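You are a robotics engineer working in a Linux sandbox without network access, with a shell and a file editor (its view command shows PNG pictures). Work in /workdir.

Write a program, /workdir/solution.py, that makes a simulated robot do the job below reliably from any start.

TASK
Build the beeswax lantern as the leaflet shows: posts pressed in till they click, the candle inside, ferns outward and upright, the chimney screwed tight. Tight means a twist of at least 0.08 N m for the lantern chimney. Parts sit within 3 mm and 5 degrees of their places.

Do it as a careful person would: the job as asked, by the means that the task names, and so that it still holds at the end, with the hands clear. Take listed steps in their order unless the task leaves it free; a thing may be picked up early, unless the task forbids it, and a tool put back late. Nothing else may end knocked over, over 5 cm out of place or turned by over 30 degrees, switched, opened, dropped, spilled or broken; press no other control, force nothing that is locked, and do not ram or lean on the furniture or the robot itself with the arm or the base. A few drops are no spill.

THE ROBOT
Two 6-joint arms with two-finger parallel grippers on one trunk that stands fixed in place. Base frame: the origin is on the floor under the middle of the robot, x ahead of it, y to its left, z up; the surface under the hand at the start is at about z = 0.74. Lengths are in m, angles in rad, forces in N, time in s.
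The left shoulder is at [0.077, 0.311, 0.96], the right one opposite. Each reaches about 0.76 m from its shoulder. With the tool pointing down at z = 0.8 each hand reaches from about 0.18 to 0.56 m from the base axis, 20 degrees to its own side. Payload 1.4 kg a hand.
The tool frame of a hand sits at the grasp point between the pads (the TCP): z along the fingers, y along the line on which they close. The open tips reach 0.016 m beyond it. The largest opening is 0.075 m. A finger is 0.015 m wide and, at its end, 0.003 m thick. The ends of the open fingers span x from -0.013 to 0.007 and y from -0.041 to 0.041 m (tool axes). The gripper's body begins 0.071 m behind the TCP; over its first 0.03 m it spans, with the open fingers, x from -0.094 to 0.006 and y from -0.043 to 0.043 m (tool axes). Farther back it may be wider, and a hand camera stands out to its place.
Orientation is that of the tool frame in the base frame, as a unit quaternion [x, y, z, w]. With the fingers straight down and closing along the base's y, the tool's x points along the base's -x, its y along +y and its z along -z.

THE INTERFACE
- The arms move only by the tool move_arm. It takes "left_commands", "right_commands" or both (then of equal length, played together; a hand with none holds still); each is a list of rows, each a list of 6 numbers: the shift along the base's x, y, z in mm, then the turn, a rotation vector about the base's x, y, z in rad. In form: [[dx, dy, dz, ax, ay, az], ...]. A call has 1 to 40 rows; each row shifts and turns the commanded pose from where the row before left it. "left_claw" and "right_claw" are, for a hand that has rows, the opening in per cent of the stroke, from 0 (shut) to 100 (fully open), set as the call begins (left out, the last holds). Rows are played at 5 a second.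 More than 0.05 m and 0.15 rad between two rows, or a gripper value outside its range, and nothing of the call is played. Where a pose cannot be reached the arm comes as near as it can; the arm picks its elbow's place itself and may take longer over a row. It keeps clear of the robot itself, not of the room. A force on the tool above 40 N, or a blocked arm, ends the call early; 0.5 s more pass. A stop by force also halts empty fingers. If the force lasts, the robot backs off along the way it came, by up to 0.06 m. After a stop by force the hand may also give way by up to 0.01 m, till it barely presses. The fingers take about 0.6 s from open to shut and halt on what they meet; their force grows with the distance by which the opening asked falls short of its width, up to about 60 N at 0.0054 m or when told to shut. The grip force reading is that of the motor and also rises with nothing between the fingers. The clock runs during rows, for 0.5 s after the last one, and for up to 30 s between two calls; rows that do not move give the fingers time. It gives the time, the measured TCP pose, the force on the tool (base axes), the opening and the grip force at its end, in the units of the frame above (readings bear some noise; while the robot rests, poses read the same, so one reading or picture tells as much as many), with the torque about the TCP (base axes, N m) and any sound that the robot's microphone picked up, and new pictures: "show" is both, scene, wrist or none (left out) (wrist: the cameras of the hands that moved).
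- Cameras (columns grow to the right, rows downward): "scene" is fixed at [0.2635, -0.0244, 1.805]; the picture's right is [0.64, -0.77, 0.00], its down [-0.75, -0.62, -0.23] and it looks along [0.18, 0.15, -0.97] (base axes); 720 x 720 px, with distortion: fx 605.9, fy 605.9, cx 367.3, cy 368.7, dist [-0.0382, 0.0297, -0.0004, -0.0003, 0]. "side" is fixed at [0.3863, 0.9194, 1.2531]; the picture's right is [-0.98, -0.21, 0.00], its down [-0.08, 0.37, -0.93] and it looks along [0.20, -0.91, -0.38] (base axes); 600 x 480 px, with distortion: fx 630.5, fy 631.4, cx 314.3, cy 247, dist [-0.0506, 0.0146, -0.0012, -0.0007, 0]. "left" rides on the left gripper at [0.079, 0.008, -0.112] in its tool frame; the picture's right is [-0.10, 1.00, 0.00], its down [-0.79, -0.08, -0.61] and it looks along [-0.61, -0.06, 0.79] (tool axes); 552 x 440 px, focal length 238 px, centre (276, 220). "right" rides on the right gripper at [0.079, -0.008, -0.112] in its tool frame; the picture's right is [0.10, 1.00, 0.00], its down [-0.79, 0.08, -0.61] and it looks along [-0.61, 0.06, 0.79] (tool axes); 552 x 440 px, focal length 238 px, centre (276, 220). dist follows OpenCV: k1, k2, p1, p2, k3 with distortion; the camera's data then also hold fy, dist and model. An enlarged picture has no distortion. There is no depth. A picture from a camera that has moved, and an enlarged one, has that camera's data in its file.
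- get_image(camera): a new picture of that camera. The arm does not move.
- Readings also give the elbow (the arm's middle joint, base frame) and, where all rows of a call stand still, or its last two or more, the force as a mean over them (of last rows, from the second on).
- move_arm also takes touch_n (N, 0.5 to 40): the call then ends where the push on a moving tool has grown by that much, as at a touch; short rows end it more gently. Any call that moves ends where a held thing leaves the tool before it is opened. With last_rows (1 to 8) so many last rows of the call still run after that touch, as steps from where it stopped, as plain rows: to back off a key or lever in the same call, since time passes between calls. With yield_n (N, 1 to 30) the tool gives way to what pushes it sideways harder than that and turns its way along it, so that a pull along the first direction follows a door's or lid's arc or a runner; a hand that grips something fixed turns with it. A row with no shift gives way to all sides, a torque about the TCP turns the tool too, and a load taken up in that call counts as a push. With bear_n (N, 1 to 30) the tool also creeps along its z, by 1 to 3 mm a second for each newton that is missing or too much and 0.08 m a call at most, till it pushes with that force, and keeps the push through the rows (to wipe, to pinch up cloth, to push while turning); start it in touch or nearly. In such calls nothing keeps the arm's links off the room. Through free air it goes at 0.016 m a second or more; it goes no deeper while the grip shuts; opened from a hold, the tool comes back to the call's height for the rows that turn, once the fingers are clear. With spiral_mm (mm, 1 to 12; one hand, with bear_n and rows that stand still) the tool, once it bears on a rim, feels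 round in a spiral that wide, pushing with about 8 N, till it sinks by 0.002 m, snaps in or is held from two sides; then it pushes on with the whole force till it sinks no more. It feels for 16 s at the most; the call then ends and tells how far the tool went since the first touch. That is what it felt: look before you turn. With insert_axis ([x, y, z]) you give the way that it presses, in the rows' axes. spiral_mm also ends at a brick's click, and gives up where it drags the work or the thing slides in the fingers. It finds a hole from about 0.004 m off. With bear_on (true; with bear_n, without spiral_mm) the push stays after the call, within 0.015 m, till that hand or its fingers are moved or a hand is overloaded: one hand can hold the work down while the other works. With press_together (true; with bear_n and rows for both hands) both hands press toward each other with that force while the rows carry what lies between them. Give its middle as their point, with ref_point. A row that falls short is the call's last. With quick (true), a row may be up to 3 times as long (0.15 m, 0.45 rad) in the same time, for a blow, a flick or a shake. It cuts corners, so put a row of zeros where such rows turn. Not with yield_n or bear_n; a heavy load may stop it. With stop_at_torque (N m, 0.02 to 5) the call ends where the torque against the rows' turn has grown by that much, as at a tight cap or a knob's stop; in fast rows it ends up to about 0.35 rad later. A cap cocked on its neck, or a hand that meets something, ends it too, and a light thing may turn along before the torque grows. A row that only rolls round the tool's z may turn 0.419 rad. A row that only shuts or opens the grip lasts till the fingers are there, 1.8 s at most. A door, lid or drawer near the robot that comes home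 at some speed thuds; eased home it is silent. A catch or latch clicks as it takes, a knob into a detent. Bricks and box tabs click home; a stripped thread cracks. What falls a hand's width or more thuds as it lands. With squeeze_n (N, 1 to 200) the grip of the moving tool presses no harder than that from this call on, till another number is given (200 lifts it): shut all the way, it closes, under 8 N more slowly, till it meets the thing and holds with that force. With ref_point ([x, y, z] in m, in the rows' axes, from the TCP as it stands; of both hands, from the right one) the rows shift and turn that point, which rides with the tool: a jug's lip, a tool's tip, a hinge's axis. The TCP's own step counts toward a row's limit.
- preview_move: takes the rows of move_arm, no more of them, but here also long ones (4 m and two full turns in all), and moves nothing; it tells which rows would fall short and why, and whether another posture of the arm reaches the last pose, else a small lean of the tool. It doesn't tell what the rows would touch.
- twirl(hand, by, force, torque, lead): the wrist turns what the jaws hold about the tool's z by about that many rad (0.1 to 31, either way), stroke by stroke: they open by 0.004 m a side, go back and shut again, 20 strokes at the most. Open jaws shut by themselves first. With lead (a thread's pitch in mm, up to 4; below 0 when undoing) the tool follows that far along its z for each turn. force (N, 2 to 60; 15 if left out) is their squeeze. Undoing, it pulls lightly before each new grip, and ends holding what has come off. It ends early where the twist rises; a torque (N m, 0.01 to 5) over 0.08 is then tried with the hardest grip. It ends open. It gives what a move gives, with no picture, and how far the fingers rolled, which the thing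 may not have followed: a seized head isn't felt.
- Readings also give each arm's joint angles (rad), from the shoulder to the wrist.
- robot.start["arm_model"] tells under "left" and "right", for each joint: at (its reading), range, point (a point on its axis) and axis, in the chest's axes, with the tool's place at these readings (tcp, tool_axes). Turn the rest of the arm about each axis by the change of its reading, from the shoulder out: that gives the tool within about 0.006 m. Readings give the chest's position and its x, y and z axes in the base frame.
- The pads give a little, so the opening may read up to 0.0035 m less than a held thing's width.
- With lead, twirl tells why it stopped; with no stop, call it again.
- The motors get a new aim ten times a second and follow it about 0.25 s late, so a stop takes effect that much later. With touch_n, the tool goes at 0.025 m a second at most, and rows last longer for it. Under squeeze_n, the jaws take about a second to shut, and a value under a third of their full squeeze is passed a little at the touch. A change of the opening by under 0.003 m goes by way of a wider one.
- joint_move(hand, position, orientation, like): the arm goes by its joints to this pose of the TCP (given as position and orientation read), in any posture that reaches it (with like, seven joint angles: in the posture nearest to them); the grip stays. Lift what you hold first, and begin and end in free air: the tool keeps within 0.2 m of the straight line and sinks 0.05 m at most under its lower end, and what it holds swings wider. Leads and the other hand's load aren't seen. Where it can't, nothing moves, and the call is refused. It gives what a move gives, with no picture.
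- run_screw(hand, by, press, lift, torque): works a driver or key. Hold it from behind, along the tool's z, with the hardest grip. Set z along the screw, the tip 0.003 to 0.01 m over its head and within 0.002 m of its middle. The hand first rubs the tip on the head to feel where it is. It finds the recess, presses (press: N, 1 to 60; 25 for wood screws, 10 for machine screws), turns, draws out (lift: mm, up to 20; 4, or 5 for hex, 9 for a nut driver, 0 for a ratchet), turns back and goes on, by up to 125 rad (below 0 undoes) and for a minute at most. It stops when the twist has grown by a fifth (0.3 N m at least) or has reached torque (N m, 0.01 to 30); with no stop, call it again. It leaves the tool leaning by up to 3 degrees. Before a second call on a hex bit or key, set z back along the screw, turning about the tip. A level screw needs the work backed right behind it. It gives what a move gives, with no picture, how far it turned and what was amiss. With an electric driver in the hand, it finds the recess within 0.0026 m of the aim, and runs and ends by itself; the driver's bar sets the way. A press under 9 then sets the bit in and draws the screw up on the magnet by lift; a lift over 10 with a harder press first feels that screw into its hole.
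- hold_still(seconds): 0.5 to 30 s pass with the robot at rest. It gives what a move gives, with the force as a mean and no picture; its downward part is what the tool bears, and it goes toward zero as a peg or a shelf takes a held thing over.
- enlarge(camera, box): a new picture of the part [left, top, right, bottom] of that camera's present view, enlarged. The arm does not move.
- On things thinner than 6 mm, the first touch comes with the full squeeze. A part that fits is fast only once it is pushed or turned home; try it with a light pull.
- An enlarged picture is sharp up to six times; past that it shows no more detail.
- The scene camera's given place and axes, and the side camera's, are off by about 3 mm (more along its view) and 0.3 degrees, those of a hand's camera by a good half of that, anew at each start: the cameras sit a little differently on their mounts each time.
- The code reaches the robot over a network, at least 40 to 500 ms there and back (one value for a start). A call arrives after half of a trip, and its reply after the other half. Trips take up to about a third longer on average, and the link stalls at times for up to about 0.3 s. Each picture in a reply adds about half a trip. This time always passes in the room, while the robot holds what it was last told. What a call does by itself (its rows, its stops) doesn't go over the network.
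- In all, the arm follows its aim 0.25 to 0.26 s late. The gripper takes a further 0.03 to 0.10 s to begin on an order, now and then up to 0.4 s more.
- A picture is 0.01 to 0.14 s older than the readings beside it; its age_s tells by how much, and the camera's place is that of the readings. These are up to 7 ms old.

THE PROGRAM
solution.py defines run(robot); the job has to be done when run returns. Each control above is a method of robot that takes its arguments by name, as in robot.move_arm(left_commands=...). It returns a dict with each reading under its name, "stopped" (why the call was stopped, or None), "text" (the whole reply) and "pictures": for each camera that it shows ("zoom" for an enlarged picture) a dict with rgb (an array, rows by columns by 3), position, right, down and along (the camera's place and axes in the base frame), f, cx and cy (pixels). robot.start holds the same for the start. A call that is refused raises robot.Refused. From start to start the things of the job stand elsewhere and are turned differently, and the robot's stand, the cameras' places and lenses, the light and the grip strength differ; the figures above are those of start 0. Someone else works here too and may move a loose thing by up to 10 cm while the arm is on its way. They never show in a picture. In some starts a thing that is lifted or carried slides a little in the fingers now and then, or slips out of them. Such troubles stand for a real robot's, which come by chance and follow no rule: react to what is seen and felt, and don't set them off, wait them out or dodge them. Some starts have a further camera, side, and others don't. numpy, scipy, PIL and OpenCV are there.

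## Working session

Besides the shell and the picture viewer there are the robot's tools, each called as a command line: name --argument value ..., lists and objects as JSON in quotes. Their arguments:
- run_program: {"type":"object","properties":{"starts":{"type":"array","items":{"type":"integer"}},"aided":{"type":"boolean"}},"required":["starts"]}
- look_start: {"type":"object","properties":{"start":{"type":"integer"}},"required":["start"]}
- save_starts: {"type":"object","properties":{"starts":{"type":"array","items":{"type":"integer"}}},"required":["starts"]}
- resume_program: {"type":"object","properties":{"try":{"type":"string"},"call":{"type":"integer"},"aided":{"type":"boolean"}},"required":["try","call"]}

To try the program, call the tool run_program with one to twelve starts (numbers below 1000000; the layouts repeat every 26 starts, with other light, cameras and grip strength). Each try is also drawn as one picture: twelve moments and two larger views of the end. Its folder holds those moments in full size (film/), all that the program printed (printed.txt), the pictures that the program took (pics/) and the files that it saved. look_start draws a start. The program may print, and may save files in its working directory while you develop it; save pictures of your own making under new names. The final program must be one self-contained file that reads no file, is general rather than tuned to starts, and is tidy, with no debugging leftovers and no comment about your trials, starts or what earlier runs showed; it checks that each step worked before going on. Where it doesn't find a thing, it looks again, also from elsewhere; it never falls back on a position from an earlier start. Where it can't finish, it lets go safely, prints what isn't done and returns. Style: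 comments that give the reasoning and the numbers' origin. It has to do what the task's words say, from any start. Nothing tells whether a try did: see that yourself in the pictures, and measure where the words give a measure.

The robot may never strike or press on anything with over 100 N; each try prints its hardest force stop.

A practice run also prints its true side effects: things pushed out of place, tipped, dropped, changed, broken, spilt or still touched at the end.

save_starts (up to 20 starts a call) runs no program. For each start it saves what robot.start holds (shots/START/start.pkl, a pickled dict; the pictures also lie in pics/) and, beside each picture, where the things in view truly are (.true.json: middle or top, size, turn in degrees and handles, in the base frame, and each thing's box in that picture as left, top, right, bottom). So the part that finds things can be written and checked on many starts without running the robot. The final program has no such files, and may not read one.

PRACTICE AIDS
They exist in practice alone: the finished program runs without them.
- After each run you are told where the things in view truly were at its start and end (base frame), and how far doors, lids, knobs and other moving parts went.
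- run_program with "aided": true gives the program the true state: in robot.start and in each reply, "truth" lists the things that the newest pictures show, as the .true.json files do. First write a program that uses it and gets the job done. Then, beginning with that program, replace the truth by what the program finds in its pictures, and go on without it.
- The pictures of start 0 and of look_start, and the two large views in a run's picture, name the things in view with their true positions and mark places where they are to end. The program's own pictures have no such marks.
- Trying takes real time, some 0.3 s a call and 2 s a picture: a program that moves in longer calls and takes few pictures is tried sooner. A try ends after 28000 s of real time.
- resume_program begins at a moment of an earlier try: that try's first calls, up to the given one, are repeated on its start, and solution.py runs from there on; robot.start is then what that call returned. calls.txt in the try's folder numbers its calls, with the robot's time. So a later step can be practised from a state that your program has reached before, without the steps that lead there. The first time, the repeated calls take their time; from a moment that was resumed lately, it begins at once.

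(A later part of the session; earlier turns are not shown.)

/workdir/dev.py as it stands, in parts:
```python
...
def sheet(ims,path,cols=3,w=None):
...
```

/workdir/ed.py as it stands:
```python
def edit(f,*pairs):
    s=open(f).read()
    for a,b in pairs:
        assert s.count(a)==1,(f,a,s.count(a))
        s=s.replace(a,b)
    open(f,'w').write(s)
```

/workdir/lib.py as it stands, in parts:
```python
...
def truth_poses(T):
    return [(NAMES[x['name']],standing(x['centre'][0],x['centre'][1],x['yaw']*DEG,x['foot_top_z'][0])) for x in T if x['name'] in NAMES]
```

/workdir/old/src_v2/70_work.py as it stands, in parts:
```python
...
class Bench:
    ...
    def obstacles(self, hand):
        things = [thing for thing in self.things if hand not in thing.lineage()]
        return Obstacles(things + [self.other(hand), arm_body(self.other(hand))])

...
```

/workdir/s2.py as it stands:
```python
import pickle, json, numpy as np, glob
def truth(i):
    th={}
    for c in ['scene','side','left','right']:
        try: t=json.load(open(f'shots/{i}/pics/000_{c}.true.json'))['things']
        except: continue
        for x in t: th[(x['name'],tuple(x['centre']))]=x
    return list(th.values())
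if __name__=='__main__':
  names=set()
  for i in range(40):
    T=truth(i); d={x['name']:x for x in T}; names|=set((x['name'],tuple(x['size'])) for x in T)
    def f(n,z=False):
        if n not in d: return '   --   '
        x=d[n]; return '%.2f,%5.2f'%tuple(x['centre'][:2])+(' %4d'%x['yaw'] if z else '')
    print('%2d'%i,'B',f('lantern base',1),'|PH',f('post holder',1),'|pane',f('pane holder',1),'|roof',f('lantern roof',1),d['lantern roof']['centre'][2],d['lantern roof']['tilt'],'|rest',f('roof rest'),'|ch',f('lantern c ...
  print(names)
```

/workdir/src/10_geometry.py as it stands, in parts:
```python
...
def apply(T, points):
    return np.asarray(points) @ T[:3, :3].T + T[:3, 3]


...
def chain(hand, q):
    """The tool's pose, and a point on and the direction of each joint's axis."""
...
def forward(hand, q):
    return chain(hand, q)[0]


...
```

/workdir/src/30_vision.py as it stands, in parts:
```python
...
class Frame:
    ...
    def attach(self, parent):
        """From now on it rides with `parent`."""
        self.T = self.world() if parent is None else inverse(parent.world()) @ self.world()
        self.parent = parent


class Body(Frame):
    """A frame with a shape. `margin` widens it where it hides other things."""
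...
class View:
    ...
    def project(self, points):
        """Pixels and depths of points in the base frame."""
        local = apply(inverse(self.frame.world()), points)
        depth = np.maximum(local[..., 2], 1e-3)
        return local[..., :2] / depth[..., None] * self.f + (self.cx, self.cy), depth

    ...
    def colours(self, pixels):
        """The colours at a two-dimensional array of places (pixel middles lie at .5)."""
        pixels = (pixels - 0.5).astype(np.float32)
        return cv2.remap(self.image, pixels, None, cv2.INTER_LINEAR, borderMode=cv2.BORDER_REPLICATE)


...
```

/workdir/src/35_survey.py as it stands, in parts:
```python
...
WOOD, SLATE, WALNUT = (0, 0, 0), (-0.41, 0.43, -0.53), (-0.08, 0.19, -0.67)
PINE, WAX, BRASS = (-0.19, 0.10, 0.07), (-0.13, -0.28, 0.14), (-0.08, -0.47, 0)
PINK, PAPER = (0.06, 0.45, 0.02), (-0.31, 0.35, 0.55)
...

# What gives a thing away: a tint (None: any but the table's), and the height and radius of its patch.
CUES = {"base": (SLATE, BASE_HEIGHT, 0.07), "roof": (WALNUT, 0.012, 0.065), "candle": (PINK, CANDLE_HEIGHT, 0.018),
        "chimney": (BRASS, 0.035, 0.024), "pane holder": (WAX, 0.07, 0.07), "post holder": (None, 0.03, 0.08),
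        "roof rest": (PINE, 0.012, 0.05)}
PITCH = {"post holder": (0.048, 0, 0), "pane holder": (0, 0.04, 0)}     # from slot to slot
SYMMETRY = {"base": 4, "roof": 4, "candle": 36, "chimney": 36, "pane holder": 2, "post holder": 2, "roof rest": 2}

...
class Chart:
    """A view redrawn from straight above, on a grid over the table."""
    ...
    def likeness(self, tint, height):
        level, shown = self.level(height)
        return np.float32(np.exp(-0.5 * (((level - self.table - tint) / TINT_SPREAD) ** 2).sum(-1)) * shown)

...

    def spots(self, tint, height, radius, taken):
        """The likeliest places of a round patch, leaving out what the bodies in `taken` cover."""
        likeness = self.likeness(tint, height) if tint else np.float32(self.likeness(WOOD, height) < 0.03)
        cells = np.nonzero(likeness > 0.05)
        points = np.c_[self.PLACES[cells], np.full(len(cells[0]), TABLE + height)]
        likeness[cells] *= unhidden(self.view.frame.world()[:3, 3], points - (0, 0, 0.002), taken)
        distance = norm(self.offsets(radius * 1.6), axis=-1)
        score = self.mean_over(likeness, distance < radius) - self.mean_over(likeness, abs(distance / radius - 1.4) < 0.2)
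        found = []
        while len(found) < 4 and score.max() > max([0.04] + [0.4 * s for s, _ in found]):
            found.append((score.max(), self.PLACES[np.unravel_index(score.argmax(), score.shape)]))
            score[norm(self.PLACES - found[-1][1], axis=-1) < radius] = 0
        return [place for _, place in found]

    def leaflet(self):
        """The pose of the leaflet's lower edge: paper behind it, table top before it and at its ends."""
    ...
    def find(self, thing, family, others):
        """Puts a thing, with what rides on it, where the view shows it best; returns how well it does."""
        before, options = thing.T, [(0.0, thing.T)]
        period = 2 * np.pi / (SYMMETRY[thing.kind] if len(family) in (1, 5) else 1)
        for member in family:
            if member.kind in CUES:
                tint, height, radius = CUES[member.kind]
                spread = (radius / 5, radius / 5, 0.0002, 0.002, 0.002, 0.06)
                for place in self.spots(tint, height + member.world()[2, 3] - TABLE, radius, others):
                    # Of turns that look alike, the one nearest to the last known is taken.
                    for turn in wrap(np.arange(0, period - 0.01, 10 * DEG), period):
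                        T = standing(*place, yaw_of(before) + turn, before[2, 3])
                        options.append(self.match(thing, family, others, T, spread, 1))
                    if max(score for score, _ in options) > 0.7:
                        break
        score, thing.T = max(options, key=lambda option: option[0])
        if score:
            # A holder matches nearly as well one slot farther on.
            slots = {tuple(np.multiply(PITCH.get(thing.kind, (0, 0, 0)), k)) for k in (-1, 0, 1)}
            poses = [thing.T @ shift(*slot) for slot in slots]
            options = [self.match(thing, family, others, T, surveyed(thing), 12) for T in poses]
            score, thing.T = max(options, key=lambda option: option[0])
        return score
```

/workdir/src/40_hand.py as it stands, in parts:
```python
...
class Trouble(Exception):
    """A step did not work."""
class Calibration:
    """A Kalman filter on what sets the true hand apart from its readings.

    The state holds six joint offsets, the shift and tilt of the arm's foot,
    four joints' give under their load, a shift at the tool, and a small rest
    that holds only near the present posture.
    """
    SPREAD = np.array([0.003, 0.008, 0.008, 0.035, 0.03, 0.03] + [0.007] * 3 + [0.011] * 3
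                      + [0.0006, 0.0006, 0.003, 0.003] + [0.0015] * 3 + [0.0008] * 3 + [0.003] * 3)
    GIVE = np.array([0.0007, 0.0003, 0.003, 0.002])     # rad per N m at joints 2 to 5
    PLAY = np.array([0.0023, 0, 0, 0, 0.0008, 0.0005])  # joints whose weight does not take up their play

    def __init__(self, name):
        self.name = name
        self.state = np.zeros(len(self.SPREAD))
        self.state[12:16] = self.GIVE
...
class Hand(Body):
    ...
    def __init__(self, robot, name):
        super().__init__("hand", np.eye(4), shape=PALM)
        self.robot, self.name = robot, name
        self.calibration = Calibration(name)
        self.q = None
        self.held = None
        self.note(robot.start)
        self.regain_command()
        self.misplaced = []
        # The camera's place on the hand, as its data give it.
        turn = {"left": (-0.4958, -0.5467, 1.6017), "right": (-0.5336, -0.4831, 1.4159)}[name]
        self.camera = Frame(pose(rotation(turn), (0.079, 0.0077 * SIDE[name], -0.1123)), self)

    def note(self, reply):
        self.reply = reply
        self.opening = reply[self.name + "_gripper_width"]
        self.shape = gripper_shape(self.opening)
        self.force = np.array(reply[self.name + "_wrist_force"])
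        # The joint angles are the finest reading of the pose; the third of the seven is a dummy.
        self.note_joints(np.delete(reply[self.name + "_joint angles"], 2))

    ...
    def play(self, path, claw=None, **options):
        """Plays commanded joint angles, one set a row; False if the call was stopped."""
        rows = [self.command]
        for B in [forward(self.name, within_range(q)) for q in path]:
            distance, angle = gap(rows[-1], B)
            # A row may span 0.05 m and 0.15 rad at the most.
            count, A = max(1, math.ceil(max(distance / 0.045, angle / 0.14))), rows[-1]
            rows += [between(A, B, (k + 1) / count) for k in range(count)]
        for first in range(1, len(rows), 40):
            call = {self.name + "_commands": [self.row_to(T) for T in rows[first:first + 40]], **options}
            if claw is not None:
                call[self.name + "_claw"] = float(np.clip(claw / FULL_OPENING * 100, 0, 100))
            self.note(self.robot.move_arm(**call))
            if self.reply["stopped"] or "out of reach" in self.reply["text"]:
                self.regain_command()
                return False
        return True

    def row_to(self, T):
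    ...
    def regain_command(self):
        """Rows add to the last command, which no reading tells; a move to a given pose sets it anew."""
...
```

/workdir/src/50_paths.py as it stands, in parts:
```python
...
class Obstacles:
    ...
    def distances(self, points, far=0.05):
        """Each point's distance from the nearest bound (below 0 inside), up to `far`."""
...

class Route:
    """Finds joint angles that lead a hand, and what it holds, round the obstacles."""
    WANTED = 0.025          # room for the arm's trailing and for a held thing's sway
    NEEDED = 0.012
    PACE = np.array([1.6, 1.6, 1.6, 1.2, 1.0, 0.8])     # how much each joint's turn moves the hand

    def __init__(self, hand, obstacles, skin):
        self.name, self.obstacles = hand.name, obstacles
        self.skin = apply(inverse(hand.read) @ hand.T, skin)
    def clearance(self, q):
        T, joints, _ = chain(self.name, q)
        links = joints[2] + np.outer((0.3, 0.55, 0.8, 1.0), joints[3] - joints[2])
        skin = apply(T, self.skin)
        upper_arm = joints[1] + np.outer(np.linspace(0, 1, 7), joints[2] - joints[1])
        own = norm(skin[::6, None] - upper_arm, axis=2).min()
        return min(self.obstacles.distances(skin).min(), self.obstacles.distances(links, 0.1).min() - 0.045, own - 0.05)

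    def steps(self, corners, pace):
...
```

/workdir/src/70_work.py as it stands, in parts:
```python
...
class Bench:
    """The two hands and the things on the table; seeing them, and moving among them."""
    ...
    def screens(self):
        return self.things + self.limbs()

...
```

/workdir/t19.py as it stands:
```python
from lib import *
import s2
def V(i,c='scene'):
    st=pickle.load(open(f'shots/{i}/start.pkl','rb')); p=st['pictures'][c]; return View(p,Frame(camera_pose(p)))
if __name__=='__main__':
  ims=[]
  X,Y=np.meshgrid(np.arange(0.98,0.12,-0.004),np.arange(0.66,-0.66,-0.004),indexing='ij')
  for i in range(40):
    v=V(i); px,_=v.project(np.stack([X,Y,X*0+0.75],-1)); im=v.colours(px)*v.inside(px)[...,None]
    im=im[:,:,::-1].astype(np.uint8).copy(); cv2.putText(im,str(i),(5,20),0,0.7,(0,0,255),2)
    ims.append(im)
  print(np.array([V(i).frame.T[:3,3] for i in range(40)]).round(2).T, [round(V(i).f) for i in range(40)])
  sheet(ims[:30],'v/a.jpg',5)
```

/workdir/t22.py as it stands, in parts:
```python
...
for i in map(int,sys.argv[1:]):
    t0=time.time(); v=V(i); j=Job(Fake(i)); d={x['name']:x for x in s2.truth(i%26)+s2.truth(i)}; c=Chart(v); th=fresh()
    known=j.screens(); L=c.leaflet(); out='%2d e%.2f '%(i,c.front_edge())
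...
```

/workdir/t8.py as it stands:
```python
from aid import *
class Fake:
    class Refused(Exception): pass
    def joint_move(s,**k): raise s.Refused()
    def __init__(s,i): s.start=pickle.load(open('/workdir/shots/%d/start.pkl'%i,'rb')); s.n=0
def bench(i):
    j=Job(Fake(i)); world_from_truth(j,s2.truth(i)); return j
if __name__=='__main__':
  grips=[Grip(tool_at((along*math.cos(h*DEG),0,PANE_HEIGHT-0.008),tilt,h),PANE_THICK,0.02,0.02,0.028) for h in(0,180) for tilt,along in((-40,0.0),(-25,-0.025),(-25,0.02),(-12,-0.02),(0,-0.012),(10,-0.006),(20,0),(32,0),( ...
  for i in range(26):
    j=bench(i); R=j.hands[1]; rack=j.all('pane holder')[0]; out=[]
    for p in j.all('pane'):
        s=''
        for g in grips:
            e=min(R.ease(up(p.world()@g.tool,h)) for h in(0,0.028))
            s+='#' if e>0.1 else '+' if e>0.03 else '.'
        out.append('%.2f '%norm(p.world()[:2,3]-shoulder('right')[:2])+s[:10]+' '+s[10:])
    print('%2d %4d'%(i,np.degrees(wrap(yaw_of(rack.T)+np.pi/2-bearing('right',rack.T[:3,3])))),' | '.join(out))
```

View /workdir/v/a.jpg

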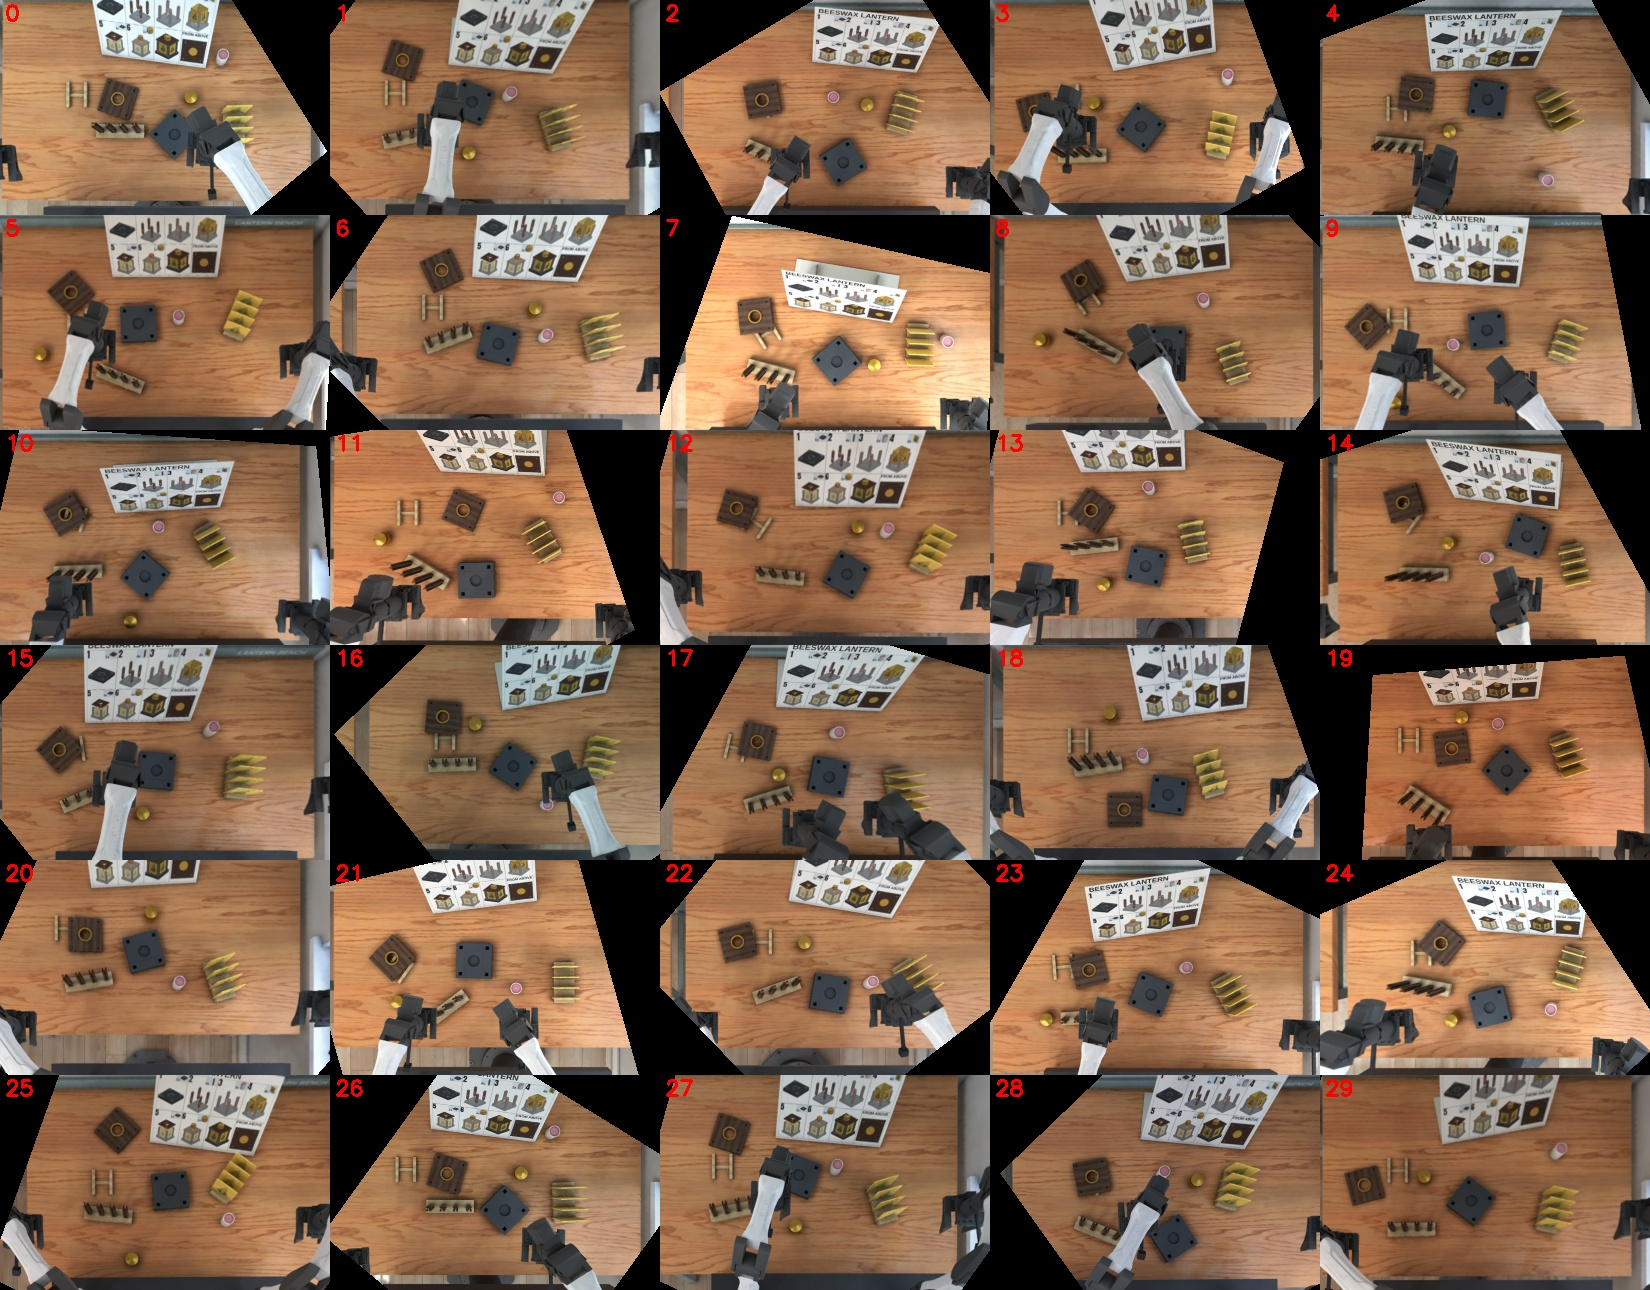

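```bash
cd /workdir; python3 - <<'EOF'
from ed import edit
edit('src/35_survey.py',
('''# What gives a thing away: a tint (None: any but the table's), and the height and radius of its patch.
CUES = {"base": (SLATE, BASE_HEIGHT, 0.07), "roof": (WALNUT, 0.012, 0.065), "candle": (PINK, CANDLE_HEIGHT, 0.018),
        "chimney": (BRASS, 0.035, 0.024), "pane holder": (WAX, 0.07, 0.07), "post holder": (None, 0.03, 0.08),
        "roof rest": (PINE, 0.012, 0.05)}''',
'''# What gives a thing away: its tints, and the height and radius of their patch.
CUES = {"base": ([SLATE], BASE_HEIGHT, 0.07), "roof": ([WALNUT], 0.012, 0.065),
        "candle": ([PINK], CANDLE_HEIGHT, 0.018), "chimney": ([BRASS], 0.035, 0.024),
        "pane holder": ([WAX], 0.07, 0.07), "post holder": ([PINE, WALNUT], 0.025, 0.075),
        "roof rest": ([PINE], 0.012, 0.05)}'''),
('''SYMMETRY = {"base": 4, "roof": 4, "candle": 36, "chimney": 36, "pane holder": 2, "post holder": 2, "roof rest": 2}''',
'''SYMMETRY = {"base": 4, "post": 4, "pane": 1, "roof": 4, "candle": 36, "chimney": 36,
            "pane holder": 2, "post holder": 2, "roof rest": 2}'''),
('def spots(self, tint, height, radius, taken):','def spots(self, colours, height, radius, taken):'),
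('likeness = self.likeness(tint, height) if tint else np.float32(self.likeness(WOOD, height) < 0.03)',
 'likeness = np.max([self.likeness(tint, height) for tint in colours], 0)'),
('tint, height, radius = CUES[member.kind]','colours, height, radius = CUES[member.kind]'),
('self.spots(tint, height + member','self.spots(colours, height + member'))
edit('src/40_hand.py',
('[0.007] * 3 + [0.011] * 3','[0.01, 0.01, 0.007] + [0.011] * 3'),
('''        self.held = None
        self.note(robot.start)''','''        self.held = self.grip = self.span = None      # the part in the fingers, how it is held, and their opening on it
        self.note(robot.start)'''),
('''            if self.reply["stopped"] or "out of reach" in self.reply["text"]:
                self.regain_command()
                return False
        return True
''','''            halted = self.reply["stopped"] or "out of reach" in self.reply["text"]
            if halted:
                self.regain_command()
            if self.held and self.opening < 0.6 * self.span:
                part, self.held = self.held, None
                part.attach(None)
                raise Trouble("the %s slipped out of the fingers" % part.kind)
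            if halted:
                return False
        return True
'''))
edit('src/50_paths.py',
('''class Route:''','''def arm_clearance(name, q, obstacles, skin):
    """How far the forearm stays from the obstacles, and the hand's skin (base frame) from its own upper arm."""
    joints = chain(name, q)[1]
    forearm = joints[2] + np.outer((0.3, 0.55, 0.8, 1.0), joints[3] - joints[2])
    upper_arm = joints[1] + np.outer(np.linspace(0, 1, 7), joints[2] - joints[1])
    return min(obstacles.distances(forearm, 0.1).min() - 0.045, norm(skin[::6, None] - upper_arm, axis=2).min() - 0.05)


class Route:'''),
('''        T, joints, _ = chain(self.name, q)
        links = joints[2] + np.outer((0.3, 0.55, 0.8, 1.0), joints[3] - joints[2])
        skin = apply(T, self.skin)
        upper_arm = joints[1] + np.outer(np.linspace(0, 1, 7), joints[2] - joints[1])
        own = norm(skin[::6, None] - upper_arm, axis=2).min()
        return min(self.obstacles.distances(skin).min(), self.obstacles.distances(links, 0.1).min() - 0.045, own - 0.05)
''','''        skin = apply(forward(self.name, q), self.skin)
        return min(self.obstacles.distances(skin).min(), arm_clearance(self.name, q, self.obstacles, skin))
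'''))
EOF
sed -i 's/^    j=Job(Fake(i)); d=/    j=Bench(Fake(i)); d=/; s/j=Job(Fake(i))/j=Bench(Fake(i))/' t22.py
python3 - <<'EOF'
import s2
for x in s2.truth(0): print(x)
EOF
(timeout 560 python3 t22.py 7 20 2 4 6 8 10 11 12 13 > v/o1.txt 2>&1 &) ; timeout 560 python3 t22.py 14 17 18 19 22 24 25 26 29 30 > v/o2.txt 2>&1; sleep 20; cat v/o1.txt v/o2.txt
```

```text
{'name': 'lantern base', 'centre': [0.443, -0.037, 0.753], 'size': [0.14, 0.14, 0.026], 'yaw': 44.0, 'tilt': 0, 'foot_top_z': [0.74, 0.766], 'box': [270, 147, 393, 257]}
{'name': 'votive candle', 'centre': [0.748, -0.224, 0.765], 'size': [0.044, 0.044, 0.05], 'yaw': -90.0, 'tilt': 0, 'foot_top_z': [0.74, 0.79]}
{'name': 'beeswax pane', 'centre': [0.412, -0.276, 0.8], 'size': [0.094, 0.005, 0.108], 'yaw': -88.0, 'tilt': 0, 'foot_top_z': [0.746, 0.854], 'box': [114, 181, 213, 225]}
{'name': 'beeswax pane', 'centre': [0.452, -0.274, 0.8], 'size': [0.094, 0.005, 0.108], 'yaw': -88.0, 'tilt': 0, 'foot_top_z': [0.746, 0.854], 'box': [126, 203, 216, 248]}
{'name': 'beeswax pane', 'centre': [0.492, -0.273, 0.8], 'size': [0.094, 0.005, 0.108], 'yaw': -88.0, 'tilt': 0, 'foot_top_z': [0.746, 0.854], 'box': [204, 222, 219, 267]}
{'name': 'beeswax pane', 'centre': [0.532, -0.272, 0.8], 'size': [0.094, 0.005, 0.108], 'yaw': -88.0, 'tilt': 0, 'foot_top_z': [0.746, 0.854], 'box': [201, 239, 222, 288]}
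{'name': 'lantern roof', 'centre': [0.587, 0.19, 0.746], 'size': [0.132, 0.132, 0.013], 'yaw': 162.0, 'tilt': 0, 'foot_top_z': [0.74, 0.753], 'box': [400, 240, 469, 296]}
{'name': 'lantern post', 'centre': [0.457, 0.25, 0.814], 'size': [0.018, 0.018, 0.132], 'yaw': -90.0, 'tilt': 0, 'foot_top_z': [0.748, 0.88], 'box': [492, 223, 552, 283]}
{'name': 'lantern post', 'centre': [0.457, 0.202, 0.814], 'size': [0.018, 0.018, 0.132], 'yaw': -90.0, 'tilt': 0, 'foot_top_z': [0.748, 0.88], 'box': [464, 221, 537, 284]}
{'name': 'lantern post', 'centre': [0.457, 0.154, 0.814], 'size': [0.018, 0.018, 0.132], 'yaw': -90.0, 'tilt': 0, 'foot_top_z': [0.748, 0.88], 'box': [436, 219, 500, 282]}
{'name': 'lantern post', 'centre': [0.456, 0.106, 0.814], 'size': [0.018, 0.018, 0.132], 'yaw': -90.0, 'tilt': 0, 'foot_top_z': [0.748, 0.88], 'box': [409, 218, 464, 281]}
{'name': 'lantern chimney', 'centre': [0.589, -0.1, 0.762], 'size': [0.052, 0.052, 0.044], 'yaw': -167.0, 'tilt': 0, 'foot_top_z': [0.74, 0.784], 'box': [272, 255, 299, 284]}
{'name': 'pane holder', 'centre': [0.472, -0.274, 0.753], 'size': [0.08, 0.16, 0.026], 'yaw': -88.0, 'tilt': 0, 'foot_top_z': [0.74, 0.766], 'box': [148, 168, 219, 246]}
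{'name': 'post holder', 'centre': [0.457, 0.178, 0.75], 'size': [0.19, 0.052, 0.02], 'yaw': -90.0, 'tilt': 0, 'foot_top_z': [0.74, 0.76], 'box': [392, 202, 523, 239]}
{'name': 'roof rest', 'centre': [0.603, 0.355, 0.746], 'size': [0.082, 0.1, 0.012], 'yaw': -90.0, 'tilt': 0, 'foot_top_z': [0.74, 0.752], 'box': [468, 260, 535, 297]}
 7 e0.18 |ba 0.96 8 0|ro 0.87 10 0|ca 0.70 8 0|pa 0.79 8 0|ch 0.59 11 0|po 0.70 9 0|ro 0.37 **738 31 31s
 2 e0.16 |ba 0.92 12 0|ro 0.83 14 0|ca 0.98 12 0|pa 0.83 12 1|ch 0.69 11 0|po 0.21 **225 30|ro 0.39 **175 67 16s
10 e0.16 |ba 0.96 6 0|ro 0.77 6 0|ca 0.71 6 0|pa 0.81 7 1|ch 0.48 7 0|po 0.48 7 0|ro 0.36 **951 16 26s
14 e0.16 |ba 0.90 5 0|ro 0.79 5 0|ca 0.82 4 0|pa 0.90 4 0|ch 0.47 7 0|po 0.24 **240 86|ro 0.50 **231 56 19s
17 e0.16 |ba 0.95 2 0|ro 0.79 3 1|ca 0.79 1 0|pa 0.76 2 1|ch 0.79 3 0|po 0.74 4 0|ro 0.42 **73 0 22s
24 e0.19 |ba 0.93 7 0|ro 0.80 7 1|ca 0.79 7 0|pa 0.95 7 0|ch 0.74 7 0|po 0.28 **160 9|ro 0.90 6 0 22s
```

```bash
cd /workdir; cat > t24.py <<'EOF'
from t19 import *
from t8 import Fake
ims=[]
for i in map(int,__import__('sys').argv[1:]):
    v=V(i); j=Bench(Fake(i)); c=Chart(v); d={x['name']:x for x in s2.truth(i%26)+s2.truth(i)}
    known=j.screens()+[Body('leaflet',c.leaflet())]+[Body(n,T) for n,T in truth_poses(s2.truth(i%26)) if n not in('post','post holder')]
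    cols,h,r=CUES['post holder']
    print(i,d['post holder']['centre'],d['post holder']['yaw'],np.round(c.spots(cols,h,r,known),3).tolist())
    L=np.dstack([c.likeness(t,h) for t in (PINE,WALNUT,WOOD)])[::-1,::-1]
    px,_=v.project(np.dstack([c.PLACES,np.full(c.PLACES.shape[:2],TABLE+h)])); im=v.colours(px)[::-1,::-1,::-1]
    ims+=[cv2.resize(x.astype(np.uint8)[60:,:200],None,fx=2,fy=2) for x in(im,L*255)]
sheet(ims,'v/a.jpg',4)
EOF
python3 t24.py 14 24 2 10
```

```text
14 [0.408, 0.251, 0.75] -91.0 [[0.68, 0.316]]
24 [0.472, 0.233, 0.75] -100.0 [[0.644, 0.168]]
2 [0.359, 0.218, 0.75] -113.0 [[0.584, 0.248]]
10 [0.41, 0.351, 0.75] -88.0 [[0.644, 0.388], [0.424, 0.336]]
```

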